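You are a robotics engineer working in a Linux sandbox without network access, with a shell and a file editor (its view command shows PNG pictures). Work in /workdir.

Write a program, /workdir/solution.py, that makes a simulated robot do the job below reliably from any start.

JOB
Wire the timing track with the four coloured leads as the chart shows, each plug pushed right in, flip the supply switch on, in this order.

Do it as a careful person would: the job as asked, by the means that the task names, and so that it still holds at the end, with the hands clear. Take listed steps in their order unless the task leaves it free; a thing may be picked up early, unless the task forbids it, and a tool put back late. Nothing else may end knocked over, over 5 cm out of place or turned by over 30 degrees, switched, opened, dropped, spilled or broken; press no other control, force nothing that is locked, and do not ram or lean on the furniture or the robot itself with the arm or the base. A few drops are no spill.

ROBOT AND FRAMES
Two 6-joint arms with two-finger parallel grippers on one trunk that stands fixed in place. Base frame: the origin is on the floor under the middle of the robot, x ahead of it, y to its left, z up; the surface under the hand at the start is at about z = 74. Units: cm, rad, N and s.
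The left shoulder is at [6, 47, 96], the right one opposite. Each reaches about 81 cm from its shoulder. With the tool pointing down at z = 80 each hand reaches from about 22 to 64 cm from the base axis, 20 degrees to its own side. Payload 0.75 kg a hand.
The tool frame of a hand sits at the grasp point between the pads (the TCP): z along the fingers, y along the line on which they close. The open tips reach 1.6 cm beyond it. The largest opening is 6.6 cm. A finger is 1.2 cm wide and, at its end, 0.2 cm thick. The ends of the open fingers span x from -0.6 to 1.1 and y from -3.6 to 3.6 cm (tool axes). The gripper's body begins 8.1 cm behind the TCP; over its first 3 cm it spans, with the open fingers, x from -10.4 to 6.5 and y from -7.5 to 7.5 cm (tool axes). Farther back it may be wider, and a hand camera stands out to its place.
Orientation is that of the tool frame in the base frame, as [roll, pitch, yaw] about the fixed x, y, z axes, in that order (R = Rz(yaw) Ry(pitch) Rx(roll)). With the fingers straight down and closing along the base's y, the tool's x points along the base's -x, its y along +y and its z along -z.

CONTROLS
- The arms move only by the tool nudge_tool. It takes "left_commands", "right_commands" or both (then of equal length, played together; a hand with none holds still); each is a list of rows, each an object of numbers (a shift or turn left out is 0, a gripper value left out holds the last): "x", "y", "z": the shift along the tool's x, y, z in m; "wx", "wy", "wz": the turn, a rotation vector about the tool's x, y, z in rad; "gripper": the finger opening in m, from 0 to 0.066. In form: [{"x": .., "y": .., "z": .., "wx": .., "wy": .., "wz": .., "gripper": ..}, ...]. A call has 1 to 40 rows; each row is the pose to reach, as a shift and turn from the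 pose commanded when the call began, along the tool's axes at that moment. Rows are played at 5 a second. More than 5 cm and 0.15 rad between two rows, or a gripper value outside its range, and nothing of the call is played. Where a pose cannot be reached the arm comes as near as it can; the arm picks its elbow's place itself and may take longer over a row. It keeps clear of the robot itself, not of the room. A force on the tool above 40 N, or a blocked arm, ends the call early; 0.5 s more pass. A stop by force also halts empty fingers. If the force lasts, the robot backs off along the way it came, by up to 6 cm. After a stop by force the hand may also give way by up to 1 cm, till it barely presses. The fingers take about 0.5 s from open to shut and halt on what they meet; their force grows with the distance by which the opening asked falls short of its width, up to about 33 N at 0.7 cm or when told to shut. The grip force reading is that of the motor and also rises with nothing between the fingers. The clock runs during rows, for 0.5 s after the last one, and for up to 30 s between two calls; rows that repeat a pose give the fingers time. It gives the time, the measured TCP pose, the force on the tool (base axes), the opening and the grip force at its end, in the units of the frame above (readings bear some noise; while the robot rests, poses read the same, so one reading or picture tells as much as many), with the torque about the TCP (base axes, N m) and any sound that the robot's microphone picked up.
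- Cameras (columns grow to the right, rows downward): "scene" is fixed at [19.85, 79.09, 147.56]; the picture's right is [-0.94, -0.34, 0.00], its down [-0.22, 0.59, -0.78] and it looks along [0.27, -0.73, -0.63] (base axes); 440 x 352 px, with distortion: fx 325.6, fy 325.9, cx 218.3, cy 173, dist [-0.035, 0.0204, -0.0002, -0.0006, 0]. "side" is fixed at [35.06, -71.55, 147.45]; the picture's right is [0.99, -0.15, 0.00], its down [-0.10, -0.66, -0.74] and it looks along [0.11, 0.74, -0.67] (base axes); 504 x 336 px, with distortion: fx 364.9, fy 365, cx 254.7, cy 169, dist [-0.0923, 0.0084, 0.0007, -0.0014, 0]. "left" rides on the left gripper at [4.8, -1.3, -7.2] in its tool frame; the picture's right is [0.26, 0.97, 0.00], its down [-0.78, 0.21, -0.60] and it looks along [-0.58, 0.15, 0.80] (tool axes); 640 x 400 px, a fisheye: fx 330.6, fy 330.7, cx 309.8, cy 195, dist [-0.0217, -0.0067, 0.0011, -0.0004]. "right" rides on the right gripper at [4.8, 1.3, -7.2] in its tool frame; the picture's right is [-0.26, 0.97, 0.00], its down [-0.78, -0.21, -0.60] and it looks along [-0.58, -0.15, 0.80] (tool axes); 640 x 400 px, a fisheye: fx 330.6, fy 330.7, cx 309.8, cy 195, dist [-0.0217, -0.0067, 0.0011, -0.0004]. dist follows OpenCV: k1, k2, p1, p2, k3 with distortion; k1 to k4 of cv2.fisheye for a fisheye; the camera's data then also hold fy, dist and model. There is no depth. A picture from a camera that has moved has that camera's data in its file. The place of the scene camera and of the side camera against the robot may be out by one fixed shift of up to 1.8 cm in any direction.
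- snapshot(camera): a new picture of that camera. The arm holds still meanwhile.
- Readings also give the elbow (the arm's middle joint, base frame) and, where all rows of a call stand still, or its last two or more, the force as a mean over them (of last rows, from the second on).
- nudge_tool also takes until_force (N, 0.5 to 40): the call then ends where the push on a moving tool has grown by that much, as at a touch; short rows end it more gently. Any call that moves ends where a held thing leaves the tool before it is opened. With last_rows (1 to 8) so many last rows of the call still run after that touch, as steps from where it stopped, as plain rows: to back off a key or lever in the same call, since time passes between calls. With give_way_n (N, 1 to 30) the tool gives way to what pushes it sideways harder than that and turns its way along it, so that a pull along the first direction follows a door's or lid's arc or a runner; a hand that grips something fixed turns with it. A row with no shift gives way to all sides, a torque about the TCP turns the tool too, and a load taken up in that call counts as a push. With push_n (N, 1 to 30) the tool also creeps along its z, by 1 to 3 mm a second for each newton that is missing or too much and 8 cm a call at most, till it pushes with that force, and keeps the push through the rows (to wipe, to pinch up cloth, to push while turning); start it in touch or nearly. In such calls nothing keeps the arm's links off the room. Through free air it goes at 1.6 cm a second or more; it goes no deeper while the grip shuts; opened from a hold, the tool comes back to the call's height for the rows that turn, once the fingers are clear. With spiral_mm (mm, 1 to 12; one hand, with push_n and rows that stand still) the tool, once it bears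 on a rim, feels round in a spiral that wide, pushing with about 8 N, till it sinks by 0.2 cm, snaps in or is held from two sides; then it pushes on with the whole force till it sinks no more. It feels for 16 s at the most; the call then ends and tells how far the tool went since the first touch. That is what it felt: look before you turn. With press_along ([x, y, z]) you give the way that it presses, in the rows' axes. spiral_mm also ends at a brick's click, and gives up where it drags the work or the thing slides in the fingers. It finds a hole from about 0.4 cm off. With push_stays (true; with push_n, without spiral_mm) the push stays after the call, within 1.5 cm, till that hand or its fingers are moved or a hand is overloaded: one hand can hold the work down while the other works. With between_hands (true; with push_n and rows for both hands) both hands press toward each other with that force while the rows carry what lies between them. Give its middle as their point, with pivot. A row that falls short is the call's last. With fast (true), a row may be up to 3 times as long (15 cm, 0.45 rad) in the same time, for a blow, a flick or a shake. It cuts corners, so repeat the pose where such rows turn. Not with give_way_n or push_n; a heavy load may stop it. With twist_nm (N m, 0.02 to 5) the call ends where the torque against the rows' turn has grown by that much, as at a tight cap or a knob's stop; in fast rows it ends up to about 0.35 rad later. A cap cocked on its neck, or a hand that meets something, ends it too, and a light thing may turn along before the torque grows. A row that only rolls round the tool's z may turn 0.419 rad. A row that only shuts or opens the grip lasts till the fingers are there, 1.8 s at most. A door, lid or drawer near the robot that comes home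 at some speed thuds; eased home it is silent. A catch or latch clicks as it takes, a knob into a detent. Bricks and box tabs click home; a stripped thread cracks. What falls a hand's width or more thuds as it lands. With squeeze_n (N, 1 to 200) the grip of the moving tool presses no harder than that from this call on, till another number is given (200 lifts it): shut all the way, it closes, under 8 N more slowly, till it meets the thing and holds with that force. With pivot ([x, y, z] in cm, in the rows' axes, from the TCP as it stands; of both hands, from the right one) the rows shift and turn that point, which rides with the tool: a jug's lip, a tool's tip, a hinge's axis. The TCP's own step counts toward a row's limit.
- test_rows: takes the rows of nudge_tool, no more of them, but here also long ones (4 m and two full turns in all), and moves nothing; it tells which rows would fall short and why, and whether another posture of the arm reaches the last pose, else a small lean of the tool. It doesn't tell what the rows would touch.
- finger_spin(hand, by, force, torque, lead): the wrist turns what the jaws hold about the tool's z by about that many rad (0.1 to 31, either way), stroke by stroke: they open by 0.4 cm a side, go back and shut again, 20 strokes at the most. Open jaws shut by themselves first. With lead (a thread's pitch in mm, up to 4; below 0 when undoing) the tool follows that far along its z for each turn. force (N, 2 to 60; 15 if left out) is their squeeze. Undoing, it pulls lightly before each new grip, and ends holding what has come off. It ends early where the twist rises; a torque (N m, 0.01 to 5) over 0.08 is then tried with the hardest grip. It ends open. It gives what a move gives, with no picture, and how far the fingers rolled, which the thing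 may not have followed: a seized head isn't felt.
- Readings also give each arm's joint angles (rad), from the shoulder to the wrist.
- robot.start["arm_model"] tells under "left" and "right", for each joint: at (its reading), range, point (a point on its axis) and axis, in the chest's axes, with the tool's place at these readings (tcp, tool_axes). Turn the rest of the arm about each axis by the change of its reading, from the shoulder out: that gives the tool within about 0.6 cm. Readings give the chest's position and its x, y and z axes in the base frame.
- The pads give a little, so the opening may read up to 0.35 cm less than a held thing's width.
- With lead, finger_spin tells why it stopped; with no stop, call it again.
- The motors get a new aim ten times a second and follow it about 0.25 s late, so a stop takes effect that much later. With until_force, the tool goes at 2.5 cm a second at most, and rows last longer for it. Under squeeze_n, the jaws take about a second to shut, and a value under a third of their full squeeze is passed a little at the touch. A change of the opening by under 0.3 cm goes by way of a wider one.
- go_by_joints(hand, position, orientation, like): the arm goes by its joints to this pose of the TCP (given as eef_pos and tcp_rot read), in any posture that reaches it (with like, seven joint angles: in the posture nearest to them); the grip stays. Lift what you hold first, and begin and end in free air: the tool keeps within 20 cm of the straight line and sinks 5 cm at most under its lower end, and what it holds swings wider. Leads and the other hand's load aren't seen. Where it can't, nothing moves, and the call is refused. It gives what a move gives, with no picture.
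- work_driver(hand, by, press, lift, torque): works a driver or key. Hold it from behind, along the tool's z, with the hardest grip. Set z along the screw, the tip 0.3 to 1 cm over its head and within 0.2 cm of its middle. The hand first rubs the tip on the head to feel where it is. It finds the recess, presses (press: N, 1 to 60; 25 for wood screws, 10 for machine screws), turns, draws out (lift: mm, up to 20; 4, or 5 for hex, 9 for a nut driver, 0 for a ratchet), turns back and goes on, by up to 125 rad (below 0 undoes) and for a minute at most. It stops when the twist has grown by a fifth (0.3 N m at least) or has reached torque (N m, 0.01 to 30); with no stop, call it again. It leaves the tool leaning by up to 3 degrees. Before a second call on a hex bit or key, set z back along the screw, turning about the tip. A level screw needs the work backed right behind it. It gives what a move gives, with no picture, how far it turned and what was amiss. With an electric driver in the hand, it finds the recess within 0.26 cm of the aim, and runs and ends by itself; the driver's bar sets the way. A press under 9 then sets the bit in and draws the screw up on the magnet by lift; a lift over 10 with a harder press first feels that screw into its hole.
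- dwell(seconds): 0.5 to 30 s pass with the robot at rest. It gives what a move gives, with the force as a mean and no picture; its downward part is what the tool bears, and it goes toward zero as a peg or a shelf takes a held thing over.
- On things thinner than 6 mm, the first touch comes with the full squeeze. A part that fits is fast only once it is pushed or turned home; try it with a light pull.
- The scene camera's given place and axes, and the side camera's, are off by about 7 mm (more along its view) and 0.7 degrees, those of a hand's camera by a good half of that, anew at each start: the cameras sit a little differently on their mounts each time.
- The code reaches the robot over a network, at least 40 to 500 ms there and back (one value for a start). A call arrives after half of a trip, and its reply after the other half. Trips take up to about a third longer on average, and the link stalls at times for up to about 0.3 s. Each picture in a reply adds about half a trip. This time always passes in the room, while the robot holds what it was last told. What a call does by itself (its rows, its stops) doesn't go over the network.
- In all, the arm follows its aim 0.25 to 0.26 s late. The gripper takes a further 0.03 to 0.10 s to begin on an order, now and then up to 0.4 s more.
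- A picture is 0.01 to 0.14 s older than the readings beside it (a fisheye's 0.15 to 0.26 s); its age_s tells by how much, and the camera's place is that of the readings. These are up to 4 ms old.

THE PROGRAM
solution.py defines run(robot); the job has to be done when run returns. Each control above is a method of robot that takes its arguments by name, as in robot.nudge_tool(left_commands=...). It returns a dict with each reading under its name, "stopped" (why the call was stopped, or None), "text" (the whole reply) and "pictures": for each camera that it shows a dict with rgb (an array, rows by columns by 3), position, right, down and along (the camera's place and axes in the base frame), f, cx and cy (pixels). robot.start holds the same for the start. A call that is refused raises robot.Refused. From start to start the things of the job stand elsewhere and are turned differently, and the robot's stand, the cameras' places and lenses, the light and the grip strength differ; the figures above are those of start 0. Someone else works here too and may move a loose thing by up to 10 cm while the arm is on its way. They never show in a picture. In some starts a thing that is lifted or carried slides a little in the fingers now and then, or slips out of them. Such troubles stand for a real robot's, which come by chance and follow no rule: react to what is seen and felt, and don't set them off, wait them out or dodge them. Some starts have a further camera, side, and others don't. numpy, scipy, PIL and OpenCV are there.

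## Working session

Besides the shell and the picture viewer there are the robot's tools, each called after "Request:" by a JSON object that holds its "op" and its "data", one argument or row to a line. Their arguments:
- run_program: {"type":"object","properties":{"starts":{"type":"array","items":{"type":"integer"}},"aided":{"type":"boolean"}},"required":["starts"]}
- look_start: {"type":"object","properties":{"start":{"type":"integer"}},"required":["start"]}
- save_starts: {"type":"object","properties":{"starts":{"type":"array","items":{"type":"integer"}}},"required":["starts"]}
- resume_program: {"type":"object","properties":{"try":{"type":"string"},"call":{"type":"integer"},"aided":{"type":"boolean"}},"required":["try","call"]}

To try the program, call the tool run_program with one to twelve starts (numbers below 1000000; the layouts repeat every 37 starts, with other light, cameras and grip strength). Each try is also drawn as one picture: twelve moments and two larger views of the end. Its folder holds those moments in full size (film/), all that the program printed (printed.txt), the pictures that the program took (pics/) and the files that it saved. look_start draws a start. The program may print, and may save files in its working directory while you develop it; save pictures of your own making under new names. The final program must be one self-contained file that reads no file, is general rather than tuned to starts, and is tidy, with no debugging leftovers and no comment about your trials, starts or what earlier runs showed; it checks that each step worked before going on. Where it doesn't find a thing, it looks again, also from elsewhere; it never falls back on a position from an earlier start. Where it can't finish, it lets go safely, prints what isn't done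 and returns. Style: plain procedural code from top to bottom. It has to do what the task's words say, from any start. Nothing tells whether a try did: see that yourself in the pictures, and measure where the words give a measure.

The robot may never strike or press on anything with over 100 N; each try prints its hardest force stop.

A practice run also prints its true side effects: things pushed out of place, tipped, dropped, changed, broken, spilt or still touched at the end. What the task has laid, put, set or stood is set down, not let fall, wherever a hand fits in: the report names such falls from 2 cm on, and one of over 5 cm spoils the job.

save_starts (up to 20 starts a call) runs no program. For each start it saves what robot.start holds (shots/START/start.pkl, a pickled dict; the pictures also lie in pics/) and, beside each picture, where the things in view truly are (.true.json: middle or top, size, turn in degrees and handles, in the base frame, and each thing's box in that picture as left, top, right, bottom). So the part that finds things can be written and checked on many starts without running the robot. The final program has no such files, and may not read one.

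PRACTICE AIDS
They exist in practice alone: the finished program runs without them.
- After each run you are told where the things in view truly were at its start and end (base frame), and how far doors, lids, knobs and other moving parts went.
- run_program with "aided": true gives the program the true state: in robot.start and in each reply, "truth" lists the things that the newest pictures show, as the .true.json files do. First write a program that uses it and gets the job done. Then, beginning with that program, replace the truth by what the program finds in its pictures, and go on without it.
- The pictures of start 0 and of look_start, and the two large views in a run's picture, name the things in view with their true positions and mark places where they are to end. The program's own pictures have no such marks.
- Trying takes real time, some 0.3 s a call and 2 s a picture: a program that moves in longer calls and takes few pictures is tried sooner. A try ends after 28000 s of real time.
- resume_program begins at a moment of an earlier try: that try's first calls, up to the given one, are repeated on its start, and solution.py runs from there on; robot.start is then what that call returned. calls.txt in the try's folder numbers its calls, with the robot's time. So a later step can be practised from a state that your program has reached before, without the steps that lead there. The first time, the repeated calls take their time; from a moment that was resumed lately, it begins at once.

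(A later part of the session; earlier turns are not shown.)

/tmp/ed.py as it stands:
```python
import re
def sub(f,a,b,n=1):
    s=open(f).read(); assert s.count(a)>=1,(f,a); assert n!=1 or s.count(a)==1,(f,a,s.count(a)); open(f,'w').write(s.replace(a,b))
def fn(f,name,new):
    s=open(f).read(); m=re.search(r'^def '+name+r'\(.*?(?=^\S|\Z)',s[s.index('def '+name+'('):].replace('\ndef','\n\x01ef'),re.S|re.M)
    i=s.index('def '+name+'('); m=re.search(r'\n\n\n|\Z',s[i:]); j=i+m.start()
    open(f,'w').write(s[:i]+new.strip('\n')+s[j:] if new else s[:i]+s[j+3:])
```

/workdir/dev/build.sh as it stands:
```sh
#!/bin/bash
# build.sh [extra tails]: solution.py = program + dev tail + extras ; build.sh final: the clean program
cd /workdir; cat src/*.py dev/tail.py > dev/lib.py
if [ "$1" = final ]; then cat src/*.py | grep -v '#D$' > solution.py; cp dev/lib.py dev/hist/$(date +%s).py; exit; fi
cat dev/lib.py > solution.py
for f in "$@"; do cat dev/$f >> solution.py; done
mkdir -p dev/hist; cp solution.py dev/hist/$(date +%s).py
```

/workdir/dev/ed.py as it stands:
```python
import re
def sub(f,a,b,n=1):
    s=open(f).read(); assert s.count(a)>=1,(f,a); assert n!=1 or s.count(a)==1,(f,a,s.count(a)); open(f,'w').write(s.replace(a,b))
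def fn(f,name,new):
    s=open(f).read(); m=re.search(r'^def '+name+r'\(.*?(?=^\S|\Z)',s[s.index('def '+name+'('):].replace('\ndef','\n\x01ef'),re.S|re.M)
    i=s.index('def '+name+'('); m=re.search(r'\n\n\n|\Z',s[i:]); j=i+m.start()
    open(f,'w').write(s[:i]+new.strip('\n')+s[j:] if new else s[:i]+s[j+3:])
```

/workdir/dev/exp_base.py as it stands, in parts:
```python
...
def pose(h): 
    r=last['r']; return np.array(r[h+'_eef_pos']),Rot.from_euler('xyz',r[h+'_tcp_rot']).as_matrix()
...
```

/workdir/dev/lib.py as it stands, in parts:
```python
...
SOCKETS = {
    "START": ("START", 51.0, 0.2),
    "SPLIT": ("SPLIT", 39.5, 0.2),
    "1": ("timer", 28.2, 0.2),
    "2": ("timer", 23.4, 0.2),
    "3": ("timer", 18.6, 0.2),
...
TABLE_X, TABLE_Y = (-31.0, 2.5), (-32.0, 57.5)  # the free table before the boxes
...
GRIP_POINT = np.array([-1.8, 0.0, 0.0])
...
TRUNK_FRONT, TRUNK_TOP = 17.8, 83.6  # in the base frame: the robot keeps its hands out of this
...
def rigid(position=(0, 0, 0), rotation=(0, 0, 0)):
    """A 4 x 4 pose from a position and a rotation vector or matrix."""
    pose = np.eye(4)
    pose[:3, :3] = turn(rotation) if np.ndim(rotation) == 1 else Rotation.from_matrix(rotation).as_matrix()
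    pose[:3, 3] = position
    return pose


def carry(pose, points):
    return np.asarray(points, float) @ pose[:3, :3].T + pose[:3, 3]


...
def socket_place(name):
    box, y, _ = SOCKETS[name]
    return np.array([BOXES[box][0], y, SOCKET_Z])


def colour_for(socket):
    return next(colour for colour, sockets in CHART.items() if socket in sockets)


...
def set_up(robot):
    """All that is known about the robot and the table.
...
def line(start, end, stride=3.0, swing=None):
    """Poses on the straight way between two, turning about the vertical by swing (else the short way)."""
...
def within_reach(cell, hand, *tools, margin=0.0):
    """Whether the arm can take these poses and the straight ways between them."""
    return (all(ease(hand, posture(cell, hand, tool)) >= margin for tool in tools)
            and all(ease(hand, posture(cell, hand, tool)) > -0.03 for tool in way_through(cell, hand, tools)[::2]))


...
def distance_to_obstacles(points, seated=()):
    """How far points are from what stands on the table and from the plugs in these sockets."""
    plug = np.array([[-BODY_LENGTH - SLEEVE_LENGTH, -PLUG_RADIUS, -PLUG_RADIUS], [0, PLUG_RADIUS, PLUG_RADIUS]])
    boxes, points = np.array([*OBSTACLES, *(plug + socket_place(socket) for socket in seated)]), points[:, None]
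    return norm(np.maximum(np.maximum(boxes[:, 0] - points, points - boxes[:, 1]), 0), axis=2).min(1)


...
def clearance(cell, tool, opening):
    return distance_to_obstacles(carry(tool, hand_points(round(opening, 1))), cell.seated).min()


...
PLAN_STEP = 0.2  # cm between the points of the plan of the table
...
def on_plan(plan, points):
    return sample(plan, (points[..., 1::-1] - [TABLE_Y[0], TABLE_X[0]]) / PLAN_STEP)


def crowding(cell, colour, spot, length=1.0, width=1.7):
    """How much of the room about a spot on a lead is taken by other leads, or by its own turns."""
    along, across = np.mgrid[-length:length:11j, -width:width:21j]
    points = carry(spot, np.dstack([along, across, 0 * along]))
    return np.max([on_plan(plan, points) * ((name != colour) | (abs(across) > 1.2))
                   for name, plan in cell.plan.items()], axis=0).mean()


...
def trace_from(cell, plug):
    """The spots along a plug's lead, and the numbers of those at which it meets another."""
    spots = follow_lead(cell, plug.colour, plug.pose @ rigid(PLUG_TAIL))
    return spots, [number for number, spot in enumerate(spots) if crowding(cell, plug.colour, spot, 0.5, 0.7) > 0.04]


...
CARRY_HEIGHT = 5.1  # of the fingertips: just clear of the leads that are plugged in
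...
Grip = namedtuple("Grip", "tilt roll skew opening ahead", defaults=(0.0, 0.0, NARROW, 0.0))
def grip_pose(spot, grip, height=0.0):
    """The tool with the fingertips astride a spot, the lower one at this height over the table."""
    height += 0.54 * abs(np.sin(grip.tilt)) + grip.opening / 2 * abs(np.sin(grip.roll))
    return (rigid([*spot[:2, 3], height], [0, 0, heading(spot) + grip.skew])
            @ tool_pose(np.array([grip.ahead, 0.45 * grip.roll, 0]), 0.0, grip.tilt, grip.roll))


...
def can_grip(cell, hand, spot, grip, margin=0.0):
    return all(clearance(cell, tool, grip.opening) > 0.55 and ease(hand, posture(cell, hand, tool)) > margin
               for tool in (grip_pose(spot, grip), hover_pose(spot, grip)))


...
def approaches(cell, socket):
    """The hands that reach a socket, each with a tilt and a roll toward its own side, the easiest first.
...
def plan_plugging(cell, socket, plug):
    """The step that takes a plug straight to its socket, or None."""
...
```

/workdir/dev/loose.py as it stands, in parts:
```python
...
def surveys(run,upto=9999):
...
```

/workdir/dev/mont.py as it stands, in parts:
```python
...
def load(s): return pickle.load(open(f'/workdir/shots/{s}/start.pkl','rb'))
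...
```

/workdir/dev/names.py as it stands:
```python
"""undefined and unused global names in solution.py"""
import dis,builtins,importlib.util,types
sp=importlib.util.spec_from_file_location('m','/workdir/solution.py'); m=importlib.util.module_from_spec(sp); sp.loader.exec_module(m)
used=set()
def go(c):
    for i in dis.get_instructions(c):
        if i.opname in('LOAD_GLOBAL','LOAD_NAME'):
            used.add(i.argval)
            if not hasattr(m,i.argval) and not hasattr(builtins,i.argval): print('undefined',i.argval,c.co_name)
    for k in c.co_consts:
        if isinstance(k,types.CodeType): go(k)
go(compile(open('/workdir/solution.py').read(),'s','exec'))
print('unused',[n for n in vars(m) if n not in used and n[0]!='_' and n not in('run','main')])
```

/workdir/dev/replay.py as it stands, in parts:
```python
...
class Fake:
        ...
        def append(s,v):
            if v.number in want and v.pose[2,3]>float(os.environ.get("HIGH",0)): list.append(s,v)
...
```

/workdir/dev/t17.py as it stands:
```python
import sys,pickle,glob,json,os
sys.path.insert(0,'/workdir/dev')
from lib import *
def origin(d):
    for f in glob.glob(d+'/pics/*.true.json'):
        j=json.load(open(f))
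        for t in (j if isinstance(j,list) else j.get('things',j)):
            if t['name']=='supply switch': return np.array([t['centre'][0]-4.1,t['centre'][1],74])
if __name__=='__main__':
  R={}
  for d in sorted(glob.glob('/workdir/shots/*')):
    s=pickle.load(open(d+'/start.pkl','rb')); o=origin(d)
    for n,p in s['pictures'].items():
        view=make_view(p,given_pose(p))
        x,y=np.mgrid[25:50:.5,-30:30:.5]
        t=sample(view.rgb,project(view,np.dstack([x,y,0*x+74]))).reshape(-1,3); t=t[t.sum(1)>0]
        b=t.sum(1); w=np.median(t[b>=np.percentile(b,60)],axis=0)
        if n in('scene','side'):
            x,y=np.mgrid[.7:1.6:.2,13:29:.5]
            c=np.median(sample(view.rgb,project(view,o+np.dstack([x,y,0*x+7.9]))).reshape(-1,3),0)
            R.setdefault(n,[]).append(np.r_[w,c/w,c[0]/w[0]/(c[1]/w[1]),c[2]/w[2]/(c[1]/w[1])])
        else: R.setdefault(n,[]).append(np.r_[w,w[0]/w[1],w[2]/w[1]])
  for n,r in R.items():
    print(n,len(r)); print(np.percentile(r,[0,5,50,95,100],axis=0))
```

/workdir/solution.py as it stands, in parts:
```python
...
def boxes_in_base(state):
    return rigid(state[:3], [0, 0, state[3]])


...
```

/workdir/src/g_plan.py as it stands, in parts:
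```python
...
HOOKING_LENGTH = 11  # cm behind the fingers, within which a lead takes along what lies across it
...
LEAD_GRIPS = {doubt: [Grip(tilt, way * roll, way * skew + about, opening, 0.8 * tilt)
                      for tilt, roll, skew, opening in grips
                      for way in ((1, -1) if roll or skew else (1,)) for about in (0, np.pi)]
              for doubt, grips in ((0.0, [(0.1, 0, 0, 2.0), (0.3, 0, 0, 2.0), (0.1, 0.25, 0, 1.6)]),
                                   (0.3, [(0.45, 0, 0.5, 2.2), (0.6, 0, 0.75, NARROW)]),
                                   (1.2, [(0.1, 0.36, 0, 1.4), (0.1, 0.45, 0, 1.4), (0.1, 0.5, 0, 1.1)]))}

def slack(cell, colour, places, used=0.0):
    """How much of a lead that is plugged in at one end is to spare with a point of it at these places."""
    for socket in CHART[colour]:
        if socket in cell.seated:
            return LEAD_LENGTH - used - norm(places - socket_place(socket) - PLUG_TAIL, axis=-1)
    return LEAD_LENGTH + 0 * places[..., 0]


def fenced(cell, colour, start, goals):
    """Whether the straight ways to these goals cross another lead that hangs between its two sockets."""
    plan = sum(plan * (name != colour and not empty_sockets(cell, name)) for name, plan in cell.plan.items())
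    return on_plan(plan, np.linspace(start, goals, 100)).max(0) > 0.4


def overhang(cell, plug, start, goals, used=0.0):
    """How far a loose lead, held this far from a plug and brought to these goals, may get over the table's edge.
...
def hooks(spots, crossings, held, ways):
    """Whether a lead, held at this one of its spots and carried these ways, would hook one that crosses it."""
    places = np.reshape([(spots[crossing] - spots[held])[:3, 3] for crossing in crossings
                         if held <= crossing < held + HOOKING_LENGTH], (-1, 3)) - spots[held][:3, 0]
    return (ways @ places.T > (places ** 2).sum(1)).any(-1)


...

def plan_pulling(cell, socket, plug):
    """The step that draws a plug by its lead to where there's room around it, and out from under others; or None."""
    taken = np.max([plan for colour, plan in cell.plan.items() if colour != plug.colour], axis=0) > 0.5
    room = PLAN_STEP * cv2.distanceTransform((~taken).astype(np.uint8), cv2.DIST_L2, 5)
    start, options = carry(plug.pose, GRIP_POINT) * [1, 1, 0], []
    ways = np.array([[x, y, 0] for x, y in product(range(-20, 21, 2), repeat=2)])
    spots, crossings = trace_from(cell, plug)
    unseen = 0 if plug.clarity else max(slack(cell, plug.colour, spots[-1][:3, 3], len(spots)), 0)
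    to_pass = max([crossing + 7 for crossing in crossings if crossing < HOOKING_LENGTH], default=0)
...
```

```bash
cd /workdir/dev; cat > t26.py <<'E'
import glob,re,numpy as np
from numpy.linalg import norm
np.set_printoptions(precision=1,suppress=True,linewidth=200)
COL={'1':'green','START':'green','2':'red','FINISH':'red','3':'yellow','SPLIT':'yellow','DC IN':'black','DC OUT':'black'}
F=lambda s:[float(x) for x in re.findall(r'-?\d+\.\d*',s)]
D=[]
for f in sorted(glob.glob('/workdir/runs/0[234]*/trace.txt')):
    L=[l for l in open(f) if ' STEP ' in l or ' plug ' in l and 'crowd' in l or 'SETBACK' in l]; G=[]; P=[]
    for l in L:
        if ' STEP ' in l: G.append([P,l,True]); P=[]
        elif 'SETBACK' in l:
            if G: G[-1][2]=False
        else: P.append((l.split()[2],F(l)))
    for (P,l,ok),(Q,_,_) in zip(G,G[1:]):
        m=re.search('STEP (.*) pull_clear',l)
        if not m or not ok: continue
        c=COL[m[1]]; b=re.findall(r'\[[^\]]*\]',l); s=np.array(F(b[0])[:2]); g=np.array(F(b[3])[:2]); yaw=np.radians(F(b[1])[0])
        mid=lambda v:np.array(v[:2])-1.8*np.array([np.cos(np.radians(v[3])),np.sin(np.radians(v[3]))])
        p=[v for k,v in P if k==c and (mid(v)-s)@[np.cos(yaw),np.sin(yaw)]>0 and norm(mid(v)-s)<34]; q=[v for k,v in Q if k==c]
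        if not p or not q: continue
        p=min(p,key=lambda v:norm(mid(v)-s)); q=min(q,key=lambda v:norm(mid(v)-mid(p)-.7*(g-s)))
        u=mid(p)-s; n=norm(u); u/=n; R=np.array([u,[-u[1],u[0]]]); w=R@(g-s); d=R@(mid(q)-mid(p)); sg=np.sign(w[1])
        if norm(d)<30: D.append([n,w[0],w[1]*sg,d[0],d[1]*sg,sg*((q[3]-p[3]+180)%360-180)])
D=np.array(D)
def tract(n,w):
    t=np.array([n,0.])
    for part in np.linspace(.1,1,10):
        l=part*w-t; t=t+l*max(1-n/norm(l),0)
    return t-[n,0]
if __name__=='__main__':
  for r in D[np.argsort(D[:,0])]:
    if r[1]>-2 or r[2]>5: print(r[:3],'->',r[3:],'model',tract(r[0],r[1:3]))
  print(len(D))
E
python3 t26.py
```

```text
[ 5.1 12.4 15.9] -> [ 11.7  13.8 -21.9] model [ 4.6 11.6]
[ 5.1 -8.3  5.6] -> [-7.7  5.5  1.4] model [-8.9  3.2]
[  5.1 -15.2   5.3] -> [-10.4   6.3   7.9] model [-15.5   3.7]
[ 5.1 14.5 17.4] -> [14.3 17.9  6.4] model [ 6.4 13.2]
[ 5.1  0.3 12.2] -> [ -2.3   7.4 -70.2] model [-3.8  7.2]
[  5.1 -15.4   5.8] -> [-16.    6.1  -0.6] model [-15.7   4.1]
[  5.1 -16.1   6.1] -> [-14.7   5.9 -12.9] model [-16.4   4.4]
[ 5.1 17.4 12.8] -> [17.4 13.2  4.5] model [8.4 9.5]
[5.1 8.3 9.8] -> [8.2 9.3 7.3] model [1.2 5.1]
[ 5.1 -1.9 18. ] -> [-1.8 19.6 21.6] model [-6. 13.]
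[ 5.1  6.5 17.8] -> [ 6.6 17.8  3.4] model [ 0.1 12.9]
[  5.1 -24.3   8.1] -> [-18.1  12.6  22.7] model [-24.5   6.5]
[  5.1 -11.6  11. ] -> [-10.3  14.9  70.4] model [-12.8   7.7]
[  5.1 -19.4   7.8] -> [-19.4   7.5  -5.6] model [-19.7   6. ]
[ 6.1 -6.9  7.5] -> [-7.3  7.  -1. ] model [-8.1  3.8]
[  8.1 -16.7   7.9] -> [-13.2   6.3   0.1] model [-17.3   4.9]
[10.  21.7  8.5] -> [21.5  5.6 -7.1] model [3.5 2.7]
[11.1 -8.3  5.6] -> [ -8.8   3.2 -21.5] model [-8.9  1.9]
[ 12.1 -10.1   7.8] -> [-10.6   4.8 -19.4] model [-11.1   3. ]
[13.  -5.2 15.3] -> [-8.6  8.7 19.2] model [-9.3  5.8]
[ 13.  -13.1   7.8] -> [-13.6   5.3  -9.2] model [-13.9   3.2]
[ 13.8 -13.4   8.7] -> [-14.3   6.5  13.5] model [-14.4   3.6]
[ 14.5 -14.1   7.9] -> [-14.6   4.6  46.6] model [-14.9   3.2]
[ 15.8 -18.1   5.7] -> [-14.1   4.4 -13.2] model [-18.4   2.5]
[ 16.9 -14.6   5.5] -> [-14.6   6.  -31.2] model [-15.   2.]
[ 17.  -15.8   6.6] -> [-17.2   3.1 -25.5] model [-16.3   2.5]
[ 18.7 -11.7   8. ] -> [-13.2   0.7 -30.8] model [-12.5   2.4]
[ 18.8 -17.3   7.5] -> [-18.    3.5 -15.9] model [-17.9   2.9]
[ 18.9 -16.4   8.5] -> [-17.1   5.3 -14. ] model [-17.1   3.1]
[ 18.9 -11.2  19.3] -> [-14.9   8.7 -25.9] model [-15.4   7.5]
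[ 18.9 -15.8   8.4] -> [-16.4   3.7 -33.3] model [-16.6   3. ]
[ 19.  -16.7   6.7] -> [-18.6   4.   16.3] model [-17.2   2.5]
[ 19.7 -15.9  10.4] -> [-16.8   6.7 -14. ] model [-17.    3.7]
[ 19.8 -16.5   8.2] -> [-16.8   5.3  -9.8] model [-17.2   2.9]
[ 19.8 -16.6  10.8] -> [-17.4   3.   -6.2] model [-17.8   4. ]
[ 19.8 -16.2   8.9] -> [-17.    5.4 -14.2] model [-17.    3.2]
[ 20.6 -18.1   7.7] -> [-18.6   5.    9.1] model [-18.7   2.8]
[ 21.6 -18.6   8.3] -> [-18.7   6.  -16.7] model [-19.3   3. ]
[ 21.7 -18.4   8.7] -> [-18.9   5.9 -13.2] model [-19.2   3.1]
[ 22.4 -17.4   7.3] -> [-16.8   3.1 -17.3] model [-17.9   2.4]
[ 23.8 -20.9   8.1] -> [-20.6   6.8   3.4] model [-21.4   2.9]
[ 24.6 -15.6   8.7] -> [-16.6   5.2  -4. ] model [-16.4   2.5]
[ 24.7 -20.4   9.1] -> [-21.    1.7 -26.6] model [-21.2   3.2]
[26.2 -2.8 13.1] -> [ -5.2   1.9 -38.9] model [-5.4  1.6]
[27.1 -6.1 12. ] -> [ -7.4   1.4 -41.8] model [-8.   1.9]
106
```

```bash
cd /workdir/dev; python3 - <<'E'
from t26 import *
def new(n,w,k):
    v=np.array([n,-max(1-k/n,0)*w[1]]); return w+n*v/norm(v)-[n,0]
print('old',np.mean([norm(tract(r[0],r[1:3])-r[3:5]) for r in D]))
for k in (5,6,7,8,9,10): print(k,np.mean([norm(new(r[0],r[1:3],k)-r[3:5]) for r in D]))
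E
cd ../src; python3 - <<'E'
import sys; sys.path.insert(0,'/workdir/dev')
from ed import *
fn('g_plan.py','plan_pulling','''def rate_pulls(cell, socket, plug, spots, crossings, held, ways):
    """How bad it is to draw a plug's lead these ways, held at this one of its spots; infinite where it won't do.

    The plug follows fully along the lead, and sideways the less, the farther from it the lead is held.
    """
    place, start = spots[held][:3, 3], carry(plug.pose, GRIP_POINT)
    goals, span = place + ways, norm(start - place)
    ahead = (start - place) / span
    pushed = ways @ ahead
    trail = span * ahead - max(1 - 8 / span, 0) * (ways - np.outer(pushed, ahead))
    trail /= norm(trail, axis=1)[:, None]
    ends = goals + span * trail

    taken = np.max([plan for colour, plan in cell.plan.items() if colour != plug.colour], axis=0) > 0.5
    room = PLAN_STEP * cv2.distanceTransform((~taken).astype(np.uint8), cv2.DIST_L2, 5)
    rooms = on_plan(room, ends - trail * np.arange(10)[:, None, None])
    still_under = np.max([0 * pushed] + [np.minimum(crossing + pushed + 7, HOOKING_LENGTH - crossing - pushed)
                                         for crossing in crossings if crossing < HOOKING_LENGTH], axis=0)
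    apart, over = distance_to_obstacles(ends, cell.seated), overhang(cell, plug, place, goals, held)
    gains = (0.5 * (np.minimum(rooms[0], 4) + np.minimum(rooms.min(0), 1.5) + np.minimum(apart, 6))
             + 0.3 * np.minimum(ends[:, 0] + cell.state[0] - TRUNK_FRONT, 11) + np.minimum(trail[:, 0], 0))
    costs = (0.03 * norm(ways, axis=1) + 0.005 * held * np.maximum(pushed, 0) + 0.15 * still_under
             + 0.02 * abs(ends[:, 1] - SOCKETS[socket][1]) + 0.15 * np.maximum(goals[:, 1] + 20 - TABLE_Y[1], 0)
             + 0.25 * over + hooks(spots, crossings, held, ways) + fenced(cell, plug.colour, place, goals))
    unseen = 0 if plug.clarity else max(slack(cell, plug.colour, spots[-1][:3, 3], len(spots)), 0)
    fine = (on_table(goals) & on_table(ends) & (goals[:, 0] < -7) & (norm(ends - start, axis=1) > 3) & (over < 6)
            & ((pushed < 0) | (apart > 3) & (plug.clarity > 0)) & (slack(cell, plug.colour, goals, unseen + held) > 4))
    return np.where(fine, costs - gains + 0.2 * cell.chance.random(len(ways)), np.inf)


def plan_pulling(cell, socket, plug):
    """The step that draws a plug by its lead to where there's room around it, and out from under others; or None."""
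    ways, options = np.array([[x, y, 0] for x, y in product(range(-20, 21, 2), repeat=2)]), []
    spots, crossings = trace_from(cell, plug)
    for held, spot in list(enumerate(spots))[3:30]:
        if crowding(cell, plug.colour, spot, 1.4) <= 0.02:
            costs = (rate_pulls(cell, socket, plug, spots, crossings, held, ways) + 0.04 * held
                     + 0.15 * sum(abs(crossing - held) < 7 for crossing in crossings)
                     + sum(norm((spot - tried)[:2, 3]) < 3 for tried in cell.pulled))
            places = [spot[:3, 3] + ways[best] for best in costs.argsort()[:6] if costs[best] < np.inf]
            options += [(costs.min() + doubt, spot, places, grips) for doubt, grips in LEAD_GRIPS.items() if places]
    for _, spot, places, grips in sorted(options, key=lambda option: option[0]):
        for grip, hand in product(grips, cell.hands):
            for place in places if can_grip(cell, hand, spot, grip) else []:
                goal = rigid(place, spot[:3, :3])
                height = CARRY_HEIGHT if fenced(cell, plug.colour, spot[:3, 3], place[None]).any() else 2.5
                ends = grip_pose(spot, grip, height), grip_pose(goal, grip, height)
                if (can_grip(cell, hand, goal, grip) and within_reach(cell, hand, *ends)
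                        and all(clearance(cell, tool, 0.4) > 0.5 for tool in line(*ends))):
                    return pull_clear, hand, plug.colour, spot, grip, goal, height
    return None
''')
sub('g_plan.py','''def slack(''','''def on_table(places):
    return (places[:, 0] > TABLE_X[0] + 4) & (places[:, 1] > TABLE_Y[0] + 7) & (places[:, 1] < TABLE_Y[1] - 5)


def slack(''')
E
cd /workdir; dev/build.sh; cd dev;  for r in 034_start228 034_start223 034_start232 031_start177 031_start181; do python3 loose.py $r 2>&1 | sed -E 's/ypr \[[^]]*\]//g; s/ +/ /g' | cut -c1-150 | grep -B1 'pull\|lay\|Error' | grep -v '^--' | cut -c1-110; done
```

```text
old 2.4904882090054037
5 1.6733180028554324
6 1.570448259169186
7 1.5258389829047967
8 1.5180830967675918
9 1.542278520469394
10 1.5861948203042375
121 b[-16. 55.]0.00 b[-15. 2.]0.00 r[-8. 30.]0.15 y[-23. 34.]0.00 y[-16. -18.]0.00
121 STEP 2 pull_clear right [-9.77 22.22 0.2 ] [0.1 0. 0. 2. 0.08] [-7.77 16.22 0.2 ] 2.5
179 b[-16. 2.]0.09 b[-16. 55.]0.00 y[-23. 34.]0.00 y[-16. -18.]0.00
179 STEP DC OUT pull_clear right [-16.73 9.68 0.2 ] [0.1 0. 0. 2. 0.08] [-14.73 5.68 0.2 ] 2.5
200 b[-17. 12.]0.00 y[-24. 34.]0.00 y[-16. -18.]0.00
200 STEP DC IN pull_clear left [-15.24 44.64 0.2 ] [0.1 0. 0. 2. 0.08] [-11.24 28.64 0.2 ] 2.5
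220 b[-17. -3.]0.18 b[-13. 49.]0.08 y[-15. -18.]0.00 y[-23. 35.]0.00
220 STEP DC OUT pull_clear right [-15.91 8.47 0.2 ] [0.1 0. 0. 2. 0.08] [-21.91 8.47 0.2 ] 2.5
244 b[-15. 53.]0.00 b[-19. 13.]0.00 y[-24. 34.]0.00 y[-16. -18.]0.00
244 STEP DC OUT lay_aside left [0.45 0. 0. 2.7 0. ] [-15. 14.84 0. ] 
85 g[-8. 7.]0.00 b[-21. 0.]0.00 b[-15. 53.]0.00 r[-11. 31.]0.15 y[-25. -18.]0.00 y[-23. 34.]0.00
 85 STEP 1 pull_clear left [-9.99 13.27 0.2 ] [0.1 0. 0. 2. 0.08] [-7.99 17.27 0.2 ] 2.5
107 g[-4. 18.]0.00 b[-21. 0.]0.00 b[-16. 53.]0.01 r[-11. 30.]0.03 y[-25. -18.]0.00 y[-23. 34.]0.00
107 STEP 1 pull_clear left [-6.75 24.42 0.2 ] [0.1 0. 0. 2. 0.08] [-8.75 18.42 0.2 ] 2.5
158 b[-21. 10.]0.00 r[-11. 30.]0.06 y[-25. -18.]0.00 y[-23. 35.]0.00
158 STEP 2 pull_clear left [-11.42 23.04 0.2 ] [0.1 0. 0. 2. 0.08] [-9.42 19.04 0.2 ] 2.5
209 b[-21. 10.]0.00 y[-23. 35.]0.00 y[-25. -18.]0.00
209 STEP DC IN pull_clear left [-21.41 36.77 0.2 ] [0.1 0. 0. 2. 0.08] [-9.41 20.77 0.2 ] 2.5
229 b[-21. 10.]0.00 y[-23. 35.]0.05 y[-25. -18.]0.00
229 STEP DC IN pull_clear left [-21.82 45.28 0.2 ] [0.1 0. 0. 2. 0.08] [-21.82 37.28 0.2 ] 2.5
249 b[-21. 1.]0.08 b[-12. 51.]0.00 y[-23. 35.]0.00 y[-25. -18.]0.00
249 STEP DC OUT pull_clear left [-21.49 16.45 0.2 ] [0.1 0. 0. 2. 0.08] [-15.49 16.45 0.2 ] 2.5
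271 b[-16. 52.]0.00 b[-23. 11.]0.10 y[-23. 35.]0.00 y[-25. -18.]0.00
271 STEP DC OUT pull_clear left [-19.97 24.35 0.2 ] [0.1 0. 0. 2. 0.08] [-11.97 12.35 0.2 ] 2.5
291 b[-23. 27.]0.06 b[-16. 51.]0.02 y[-23. 35.]0.00 y[-25. -18.]0.00
291 STEP DC OUT pull_clear left [-17.73 30.93 0.2 ] [0.1 0. 0. 2. 0.08] [-15.73 14.93 0.2 ] 2.5
372 b[-21. 10.]0.05 y[-26. -1.]0.00
372 STEP DC OUT pull_clear right [-14.62 8.21 0.2 ] [0.1 0. 0. 2. 0.08] [-14.62 0.21 0.2 ] 2.5
420 y[-26. -0.]0.00
420 STEP 3 pull_clear right [-21.18 4.61 0.2 ] [0.1 0. 0. 2. 0.08] [-17.18 12.61 0.2 ] 2.5
112 b[-14. 1.]0.15 b[-24. 53.]0.00 r[-16. 29.]0.01 y[-27. 44.]0.00 y[-26. -9.]0.00
112 STEP 2 pull_clear right [-13.03 -1.08 0.2 ] [0.1 0. 0. 2. 0.08] [ -7.03 -13.08 0.2 ] 2.5
131 b[-13. 1.]0.03 b[-25. 53.]0.00 r[-16. 15.]0.20 y[-26. -9.]0.00 y[-27. 44.]0.01
131 STEP 2 pull_clear right [-15.69 1.52 0.2 ] [0.1 0. 0. 2. 0.08] [-21.69 -8.48 0.2 ] 2.5
162 b[-23. 42.]0.00 r[-15. 16.]0.09 y[-27. 44.]0.00 y[-26. -9.]0.00
162 STEP 2 pull_clear right [-16.08 3.21 0.2 ] [0.1 0. 0. 2. 0.08] [-22.08 -6.79 0.2 ] 2.5
202 b[-23. 37.]0.00 r[-19. 1.]0.00 y[-27. 44.]0.00 y[-26. -9.]0.00
202 STEP 2 lay_aside right [0.35 0. 0. 2.7 0. ] [-11. 18.99 0. ] 
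313 y[-26. -2.]0.00
313 STEP 3 pull_clear right [-23.68 4.58 0.2 ] [0.1 0. 3.14 2. 0.08] [-23.68 20.58 0.2 ] 2.5
453 y[-24. -1.]0.00
453 STEP 3 lay_aside right [0.35 0. 0. 2.7 0. ] [-19. 4.99 0. ] 
486 y[-24. -1.]0.00
486 STEP 3 pull_clear left [-23.17 8.49 0.2 ] [0.1 0. 0. 2. 0.08] [-19.17 28.49 0.2 ] 2.5
516 y[-24. -1.]0.00
516 STEP 3 pull_clear left [-23.13 6.42 0.2 ] [0.1 0. 0. 2. 0.08] [-25.13 10.42 0.2 ] 2.5
537 y[-28. 15.]0.00
537 STEP 3 lay_aside left [0.35 0. 0. 2.7 0. ] [-19. 18.99 0. ] 
125 g[-13. 30.]0.00 g[ -4. -16.]0.11 b[-15. 10.]0.07 r[-14. -7.]0.10 y[-29. 47.]0.01 y[-28. -6.]0.05
125 STEP START lay_aside left [0.35 0. 0. 2.7 0. ] [-15. 16.79 0. ] 
144 g[-13. 30.]0.00 g[ -4. -16.]0.10 b[-16. 9.]0.01 r[-15. -19.]0.00 y[-28. -6.]0.06 y[-29. 47.]0.00
144 STEP START pull_clear left [-14.21 23.09 0.2 ] [0.1 0. 0. 2. 0.08] [-12.21 27.09 0.2 ] 2.5
164 g[-13. 30.]0.00 b[-16. 9.]0.17 r[-10. 17.]0.05 y[-29. 47.]0.00 y[-28. -6.]0.08
164 STEP 2 pull_clear left [-14.72 12.21 0.2 ] [0.1 0. 0. 2. 0.08] [-10.72 18.21 0.2 ] 2.5
192 g[-14. 30.]0.10 g[ -4. -16.]0.04 b[-16. 9.]0.00 y[-29. 47.]0.01 y[-28. -6.]0.06
192 STEP START pull_clear left [-14.18 23.68 0.2 ] [0.1 0. 0. 2. 0.08] [-16.18 27.68 0.2 ] 2.5
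221 g[ -6. -18.]0.00 g[-15. 30.]0.00 y[-29. 47.]0.01 y[-28. -6.]0.10
221 STEP START lay_aside left [0.35 0. 0. 2.7 0. ] [-11. 20.79 0. ] 
250 g[-14. 6.]0.05 y[-29. 47.]0.02 y[-28. -6.]0.09
250 STEP 1 pull_clear left [-12.7 17.67 0.2 ] [0.1 0. 0. 2. 0.08] [-18.7 33.67 0.2 ] 2.5
298 y[-29. 47.]0.00 y[-28. -6.]0.08
298 STEP SPLIT pull_clear left [-28.34 37.15 0.2 ] [0.6 0. 0.75 2.7 0.48] [-22.34 35.15 0.2 ] 2.5
330 y[-28. 0.]0.00
330 STEP 3 lay_aside right [ 0.25 -0.3 0. 2.3 0. ] [-17. 4.79 0. ] 
353 y[-17. 4.]0.00
353 STEP 3 pull_clear left [-20.19 14.12 0.2 ] [0.1 0. 0. 2. 0.08] [-18.19 26.12 0.2 ] 2.5
373 y[-18. 13.]0.06
373 STEP 3 pull_clear left [-21.03 19.49 0.2 ] [0.1 0. 0. 2. 0.08] [-23.03 23.49 0.2 ] 2.5
51 g[-14. 8.]0.00 b[-14. 53.]0.00 b[-18. 1.]0.12 r[-21. -11.]0.00 y[-29. -5.]0.00 y[-28. 47.]0.00
 51 STEP DC OUT pull_clear right [-19.36 10.7 0.2 ] [0.1 0. 0. 2. 0.08] [-11.36 0.7 0.2 ] 2.5
99 g[-9. 6.]0.00 b[-10. 33.]0.27 r[-23. -15.]0.00 r[-9. 34.]0.28 y[-29. -5.]0.00 y[-28. 47.]0.00
 99 STEP 1 pull_clear left [-10.64 36.06 0.2 ] [0.1 0. 0. 2. 0.08] [-8.64 40.06 0.2 ] 2.5
119 g[-7. 23.]0.15 r[-23. -15.]0.00 r[-9. 34.]0.27 y[-29. -6.]0.00 y[-28. 47.]0.00
119 STEP 1 pull_clear left [-13.01 39.49 0.2 ] [0.1 0. 0. 2. 0.08] [-23.01 37.49 0.2 ] 2.5
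138 g[-17. 35.]0.17 b[-17. 41.]0.02 r[-8. 36.]0.01 r[-23. -15.]0.00 y[-28. 47.]0.00 y[-29. -5.]0.00
138 STEP 1 pull_clear left [-20.93 40.47 0.2 ] [0.1 0. 0. 2. 0.08] [-16.93 34.47 0.2 ] 2.5
186 b[-15. 40.]0.10 r[-8. 36.]0.00 r[-23. -15.]0.00 y[-28. -6.]0.01 y[-28. 47.]0.01
186 STEP DC IN pull_clear left [-17.23 27.79 0.2 ] [0.1 0. 0. 2. 0.08] [-21.23 17.79 0.2 ] 2.5
264 r[-12. 29.]0.05 y[-28. 47.]0.00 y[-29. -5.]0.00
264 STEP 2 pull_clear left [-13.3 21.98 0.2 ] [0.1 0. 0. 2. 0.08] [-17.3 19.98 0.2 ] 2.5
344 y[-28. 0.]0.00
344 STEP 3 lay_aside right [ 0.35 -0.4 0. 2.3 0. ] [-15. 5.2 0. ] 
368 y[-15. 4.]0.00
368 STEP 3 pull_clear left [-18.49 13.76 0.2 ] [0.1 0. 0. 2. 0.08] [-22.49 25.76 0.2 ] 2.5
```

```bash
cd /workdir/dev; python3 - <<'E'
from t17 import *
s=pickle.load(open(f'/workdir/shots/0/start.pkl','rb')); cell=set_up(SimpleNamespace(start=s)); cell.state[:3]=50,-13,74
h=cell.hands[0]; print(h.points[:2])
for yaw in (-90,0,90,180):
    r=[]
    for x in (-9,-16,-23):
        ys=[y for y in np.arange(-10,40,1.) if can_grip(cell,h,rigid([x,y,0],[0,0,np.radians(yaw)]),Grip(.35))]
        r.append((x,min(ys),round(norm(np.array([x+50,min(ys)-13])-h.points[1][:2]))) if ys else None)
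    print(yaw,np.array(r,object).tolist())
for o in ((55,-13),(55,-8),(50,-23),(50,-18),(50,-13)):
    cell.state[:2]=o; print(o,{k:''.join(dict.fromkeys(w[0].name[0] for w in approaches(cell,k))) for k in SOCKETS})
E
```

```text
[[ 5.99 47.   91.2 ]
 [ 5.99 47.   96.  ]]
-90 [[-9, np.float64(6.0), 64], [-16, np.float64(2.0), 64], [-23, np.float64(-1.0), 65]]
0 [(-9, np.float64(9.0), 62), (-16, np.float64(6.0), 61), None]
90 [[-9, np.float64(22.0), 52], [-16, np.float64(18.0), 50], [-23, np.float64(15.0), 50]]
180 [[-9, np.float64(35.0), 43], [-16, np.float64(15.0), 53], [-23, np.float64(10.0), 54]]
(55, -13) {'START': 'l', 'SPLIT': 'l', '1': 'l', '2': 'l', '3': 'lr', 'DC IN': 'lr', 'DC OUT': 'r', 'FINISH': 'r'}
(55, -8) {'START': 'l', 'SPLIT': 'l', '1': 'l', '2': 'l', '3': 'l', 'DC IN': 'lr', 'DC OUT': 'r', 'FINISH': 'r'}
(50, -23) {'START': 'l', 'SPLIT': 'l', '1': 'lr', '2': 'lr', '3': 'rl', 'DC IN': 'rl', 'DC OUT': 'r', 'FINISH': 'r'}
(50, -18) {'START': 'l', 'SPLIT': 'l', '1': 'lr', '2': 'lr', '3': 'lr', 'DC IN': 'rl', 'DC OUT': 'r', 'FINISH': 'r'}
(50, -13) {'START': 'l', 'SPLIT': 'l', '1': 'l', '2': 'l', '3': 'lr', 'DC IN': 'lr', 'DC OUT': 'r', 'FINISH': 'r'}
```

```bash
cd /workdir/src; python3 - <<'E'
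import sys; sys.path.insert(0,'/workdir/dev')
from ed import *
sub('g_plan.py','def rate_pulls(cell, socket, plug, spots, crossings, held, ways):','def rate_pulls(cell, plug, spots, crossings, held, ways, takers):')
sub('g_plan.py','''    gains = (0.5''','''    wrists = carry(boxes_in_base(cell.state), ends - 7 * trail)
    reach = np.min([norm((wrists - hand.points[1])[:, :2], axis=1) for hand in takers], axis=0)
    gains = (0.5''')
sub('g_plan.py','''             + 0.02 * abs(ends[:, 1] - SOCKETS[socket][1]) + 0.15 *''','''             + 0.01 * reach + 0.12 * np.maximum(reach - 52, 0) + 0.15 *''')
sub('g_plan.py','''    spots, crossings = trace_from(cell, plug)
    for held''','''    spots, crossings = trace_from(cell, plug)
    takers = [hand for hand, _, _ in approaches(cell, socket)] or cell.hands
    for held''')
sub('g_plan.py','rate_pulls(cell, socket, plug, spots, crossings, held, ways) +','rate_pulls(cell, plug, spots, crossings, held, ways, takers) +')
E
cd /workdir; dev/build.sh; cd dev; python3 names.py; for r in 034_start223 ; do python3 loose.py $r 2>&1 | sed -E 's/ypr \[[^]]*\]//g; s/ +/ /g' | cut -c1-150 | grep -A1 'pull\|lay\|Error' | grep -v '^--' | cut -c1-110; done; cat dry.py | head -40; python3 -m pyflakes ../solution.py 2>&1 | head -5
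```

```text
unused []
 85 STEP 1 pull_clear left [-9.99 13.27 0.2 ] [0.1 0. 0. 2. 0.08] [-7.99 17.27 0.2 ] 2.5
 t 0.6 0.6
107 STEP 1 pull_clear left [-6.75 24.42 0.2 ] [0.1 0. 0. 2. 0.08] [-8.75 18.42 0.2 ] 2.5
 t 0.5 0.6
158 STEP 2 pull_clear left [-11.42 23.04 0.2 ] [0.1 0. 0. 2. 0.08] [-15.42 21.04 0.2 ] 2.5
 t 0.3 0.5
209 STEP DC IN pull_clear left [-21.41 36.77 0.2 ] [0.1 0. 0. 2. 0.08] [-19.41 30.77 0.2 ] 2.5
 t 0.3 0.5
229 STEP DC IN pull_clear left [-21.82 45.28 0.2 ] [0.1 0. 0. 2. 0.08] [-21.82 37.28 0.2 ] 2.5
 t 0.3 0.4
249 STEP DC OUT pull_clear left [-21.49 16.45 0.2 ] [0.1 0. 0. 2. 0.08] [-15.49 16.45 0.2 ] 2.5
 t 0.3 0.4
271 STEP DC OUT pull_clear left [-19.97 24.35 0.2 ] [0.1 0. 0. 2. 0.08] [-11.97 12.35 0.2 ] 2.5
 t 0.4 0.4
291 STEP DC OUT pull_clear left [-17.73 30.93 0.2 ] [0.1 0. 0. 2. 0.08] [-15.73 12.93 0.2 ] 2.5
 t 0.4 0.4
372 STEP DC OUT pull_clear right [-3.66 8.48 0.2 ] [0.1 0. 3.14 2. 0.08] [ -7.66 -11.52 0.2 ] 2.5
 t 0.3 0.4
420 STEP 3 pull_clear right [-21.18 4.61 0.2 ] [0.1 0. 0. 2. 0.08] [-17.18 8.61 0.2 ] 2.5
 t 0.3 9.5
"""dry run against an ideal arm with old pictures: catches typos"""
import sys,pickle,os,importlib.util,numpy as np
sp=importlib.util.spec_from_file_location('m','/workdir/solution.py'); m=importlib.util.module_from_spec(sp); sp.loader.exec_module(m)
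from types import SimpleNamespace
st=pickle.load(open('/workdir/shots/0/start.pkl','rb'))
class R:
    class Refused(Exception): pass
    start=st
    def __init__(s): s.c=m.set_up(SimpleNamespace(start=st)); s.r=dict(st,stopped=None,text='')
    def put(s,h,T):
        h.aim=T; q=m.solve_joints(h,T,h.joints); h.joints=q
        s.r=dict(s.r); s.r[h.name+'_eef_pos']=T[:3,3].tolist(); s.r[h.name+'_tcp_rot']=m.Rotation.from_matrix(T[:3,:3]).as_euler('xyz'); s.r[h.name+'_joint angles']=np.insert(q,2,0)
    def nudge_tool(s,**k):
        for h in s.c.hands:
            A=h.aim
            for x in k.get(h.name+'_commands',[]): s.put(h,A@m.rigid([100*x[c] for c in 'xyz'],[x['w'+c] for c in 'xyz']))
        return s.r
    def go_by_joints(s,hand,position,orientation,like): s.put(s.c.hands[hand=='right'],m.rigid(position,m.Rotation.from_euler('xyz',orientation).as_matrix())); return s.r
    def snapshot(s,camera): return st
os.chdir('/tmp'); os.environ['KEEP']='1'; m.run(R())
python3.13: No module named pyflakes
```

```bash
cd /workdir/dev; cat > t27.py <<'E'
import os; os.environ['KEEP']='1'
from loose import *
run=sys.argv[1]; ims=[]
want=eval(sys.argv[2]); old=lib.rate_pulls
def rp(cell,plug,spots,cr,held,ways,t):
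    c=old(cell,plug,spots,cr,held,ways,t)
    if held%3==0: print('  ',held,cr,spots[held][:2,3],ways[c.argmin()][:2],round(c.min()+.04*held,2))
    return c
lib.rate_pulls=rp
for i,c,sv in surveys(run,max(want)):
    if i in want:
        sv(); col=colour_for(want[i]); p=c.loose[col][0]; print(i,plan_plugging(c,want[i],p) is not None, hooks(*trace_from(c, p), 0, socket_place(want[i]) - [10, 0, 0] - p.pose[:3, 3])); s=plan_pulling(c,want[i],p); print(s[3][:2,3],s[5][:2,3])
        im=np.ones(c.plan['red'].shape+(3,))*255
        for k,col in dict(black=(0,0,0),red=(255,0,0),green=(0,160,0),yellow=(230,190,0)).items(): a=c.plan[k][...,None]; im=im*(1-a)+a*col
        ims.append(cv2.resize(im[::-1,::-1].astype(np.uint8),None,fx=2,fy=2))
cv2.imwrite('/workdir/view/a.png',np.vstack(ims)[...,::-1])
E
python3 t27.py 034_start223 "{85:'1',420:'3'}"
```

```text
85 True True
   3 [8, 9, 10, 11, 12, 13, 14, 16, 17, 18, 19, 20] [-9.99 13.27] [0 4] -7.06
   24 [8, 9, 10, 11, 12, 13, 14, 16, 17, 18, 19, 20] [-12.88  33.82] [2 4] -6.14
   27 [8, 9, 10, 11, 12, 13, 14, 16, 17, 18, 19, 20] [-12.92  36.81] [2 4] -5.49
[-9.99 13.27] [-9.99 17.27]
420 False False
   3 [16, 17, 18, 19, 31] [-21.18   4.61] [4 2] -7.6
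   6 [16, 17, 18, 19, 31] [-19.66   7.19] [4 0] -7.57
   9 [16, 17, 18, 19, 31] [-17.67   9.4 ] [4 2] -7.32
   12 [16, 17, 18, 19, 31] [-15.26  11.19] [2 4] -6.78
   21 [16, 17, 18, 19, 31] [-10.78  18.75] [2 8] -6.59
   24 [16, 17, 18, 19, 31] [-11.18  21.72] [4 4] -6.71
   27 [16, 17, 18, 19, 31] [-11.59  24.69] [2 4] -6.37
[-21.18   4.61] [-17.18   8.61]
```

View /workdir/view/a.png

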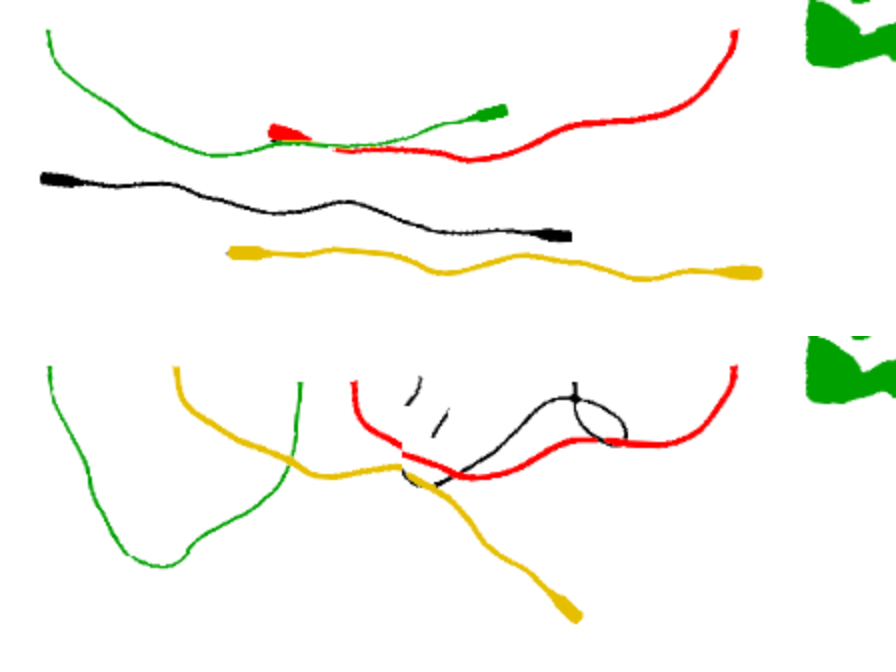

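```bash
cd /workdir/src; python3 - <<'E'
import sys; sys.path.insert(0,'/workdir/dev')
from ed import *
sub('g_plan.py','''+ fenced(cell, plug.colour, place, goals))
''','''+ fenced(cell, plug.colour, place, goals) - gains)
''')
sub('g_plan.py','''    return np.where(fine, costs - gains + 0.2''','''    if plug.clarity and not cell.misses[plug.colour]:
        fine &= costs < costs[norm(ways, axis=1).argmin()]
    return np.where(fine, costs + 0.2''')
E
cd /workdir; dev/build.sh; cd dev; for r in 034_start223 031_start177 031_start181; do python3 loose.py $r 2>&1 | sed -E 's/ypr \[[^]]*\]//g; s/ +/ /g' | cut -c1-150 | grep 'STEP\|Error' | cut -c1-110; done; python3 dry.py; tail -3 /tmp/trace.txt | cut -c1-200
```

```text
 26 STEP START plug_in left [0.35 0. 0. 2.7 0. ] START -0.0
 57 STEP FINISH plug_in right [0.35 0. 0. 2.7 0. ] FINISH 0.0
 85 STEP 1 plug_in left [0.35 0. 0. 2.7 0. ] 1 -0.0
107 STEP 1 pull_clear left [-6.75 24.42 0.2 ] [0.1 0. 0. 2. 0.08] [-8.75 18.42 0.2 ] 2.5
129 STEP 1 plug_in left [0.35 0. 0. 2.7 0. ] 1 -0.0
158 STEP 2 pull_clear left [-11.42 23.04 0.2 ] [0.1 0. 0. 2. 0.08] [-15.42 21.04 0.2 ] 2.5
178 STEP 2 plug_in left [0.35 0. 0. 2.7 0. ] 2 -0.0
209 STEP DC IN pull_clear left [-21.41 36.77 0.2 ] [0.1 0. 0. 2. 0.08] [-19.41 30.77 0.2 ] 2.5
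229 STEP DC IN pull_clear left [-21.82 45.28 0.2 ] [0.1 0. 0. 2. 0.08] [-21.82 37.28 0.2 ] 2.5
249 STEP DC OUT pull_clear left [-21.49 16.45 0.2 ] [0.1 0. 0. 2. 0.08] [-15.49 16.45 0.2 ] 2.5
271 STEP DC OUT pull_clear left [-19.97 24.35 0.2 ] [0.1 0. 0. 2. 0.08] [-11.97 12.35 0.2 ] 2.5
291 STEP DC OUT pull_clear left [-17.73 30.93 0.2 ] [0.1 0. 0. 2. 0.08] [-15.73 12.93 0.2 ] 2.5
311 STEP SPLIT plug_in left [0.35 0.2 0. 2.3 0. ] SPLIT -0.0
341 STEP DC IN plug_in left [0.35 0. 0. 2.7 0. ] DC IN -0.2792526803190927
372 STEP DC OUT pull_clear right [-3.66 8.48 0.2 ] [0.1 0. 3.14 2. 0.08] [ -7.66 -11.52 0.2 ] 2.5
391 STEP DC OUT plug_in right [0.35 0. 0. 2.7 0. ] DC OUT 0.0
420 STEP 3 pull_clear right [-21.18 4.61 0.2 ] [0.1 0. 0. 2. 0.08] [-17.18 8.61 0.2 ] 2.5
441 STEP 3 plug_in left [0.45 0. 0. 2.7 0. ] 3 -0.0
 22 STEP FINISH plug_in right [0.35 0.2 0. 2.3 0. ] FINISH 0.0
 52 STEP START plug_in left [0.35 0. 0. 2.7 0. ] START -0.0
 83 STEP START plug_in left [0.35 0. 0. 2.7 0. ] START -0.0
103 STEP START plug_in left [0.35 0. 0. 2.7 0. ] START -0.0
125 STEP START lay_aside left [0.35 0. 0. 2.7 0. ] [-15. 16.79 0. ] 
144 STEP START lay_aside left [0.35 0. 0. 2.7 0. ] [-15. 18.79 0. ] 
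164 STEP 2 pull_clear left [-14.72 12.21 0.2 ] [0.1 0. 0. 2. 0.08] [-10.72 18.21 0.2 ] 2.5
192 STEP 1 pull_clear right [-11.14 -12.21 0.2 ] [0.1 0. 0. 2. 0.08] [-13.14 7.79 0.2 ] 2.5
221 STEP START plug_in left [0.35 0. 0. 2.7 0. ] START -0.0
250 STEP 1 pull_clear left [-14.36 13.1 0.2 ] [0.1 0. 0. 2. 0.08] [-16.36 21.1 0.2 ] 2.5
270 STEP 1 plug_in left [0.35 0. 0. 2.7 0. ] 1 -0.0
298 STEP SPLIT pull_clear left [-28.55 38.13 0.2 ] [0.6 0. 0.75 2.7 0.48] [-22.55 36.13 0.2 ] 2.5
330 STEP 3 lay_aside right [ 0.25 -0.3 0. 2.3 0. ] [-17. 4.79 0. ] 
353 STEP 3 pull_clear left [-19.94 13.16 0.2 ] [0.1 0. 0. 2. 0.08] [-21.94 25.16 0.2 ] 2.5
373 STEP 3 pull_clear left [-21.03 19.49 0.2 ] [0.1 0. 0. 2. 0.08] [-21.03 23.49 0.2 ] 2.5
392 STEP 3 plug_in left [0.35 0. 0. 2.7 0. ] 3 -0.0
 22 STEP START plug_in left [ 0.35 -0.2 0. 2.3 0. ] START -0.0
 51 STEP DC OUT pull_clear right [-19.36 10.7 0.2 ] [0.1 0. 0. 2. 0.08] [-11.36 0.7 0.2 ] 2.5
 70 STEP DC OUT plug_in right [0.35 0. 0. 2.7 0. ] DC OUT 0.0
 99 STEP 1 plug_in left [0.35 0. 0. 2.7 0. ] 1 -0.0
119 STEP 1 pull_clear left [-13.01 39.49 0.2 ] [0.1 0. 0. 2. 0.08] [-23.01 37.49 0.2 ] 2.5
138 STEP 1 pull_clear left [-20.93 40.47 0.2 ] [0.1 0. 0. 2. 0.08] [-14.93 40.47 0.2 ] 2.5
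158 STEP 1 plug_in left [0.35 0. 0. 2.7 0. ] 1 -0.0
186 STEP DC IN pull_clear left [-17.23 27.79 0.2 ] [0.1 0. 0. 2. 0.08] [-21.23 17.79 0.2 ] 2.5
206 STEP DC IN plug_in left [0.35 0. 0. 2.7 0. ] DC IN -0.2792526803190927
235 STEP FINISH plug_in right [0.35 0. 0. 2.7 0. ] FINISH 0.0
264 STEP 2 pull_clear left [-13.3 21.98 0.2 ] [0.1 0. 0. 2. 0.08] [-17.3 19.98 0.2 ] 2.5
284 STEP 2 plug_in left [0.35 0. 0. 2.7 0. ] 2 -0.0
313 STEP SPLIT plug_in left [0.35 0.4 0. 2.3 0. ] SPLIT -0.0
344 STEP 3 lay_aside right [ 0.35 -0.4 0. 2.3 0. ] [-15. 5.2 0. ] 
368 STEP 3 pull_clear left [-18.49 13.76 0.2 ] [0.1 0. 0. 2. 0.08] [-22.49 25.76 0.2 ] 2.5
388 STEP 3 plug_in left [0.35 0. 0. 2.7 0. ] 3 -0.0
Stopped, as the boxes aren't to be seen. Not done: plug the green lead into START, plug the yellow lead into SPLIT, plug the green lead into 1, plug the red lead into 2, plug the yellow lead into 3, plug the black lead into DC IN, plug the black lead into DC OUT, plug the red lead into FINISH, switch the supply on.
177   mv l 2 tip [-19.5   44.51  29.01] yaw -15 err [0.   0.01 0.01] F [-1.  0. -0.] w 6.58   
181 END real 15 cpu 16 sim 0.00
181 state [ 55.5 -10.5  74.    0. ] [0. 0. 0. 0. 0. 0.] [0. 0. 0. 0. 0. 0.] [ 4.7  -1.64 -7.27] [ 4.66  1.09 -7.34]
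```

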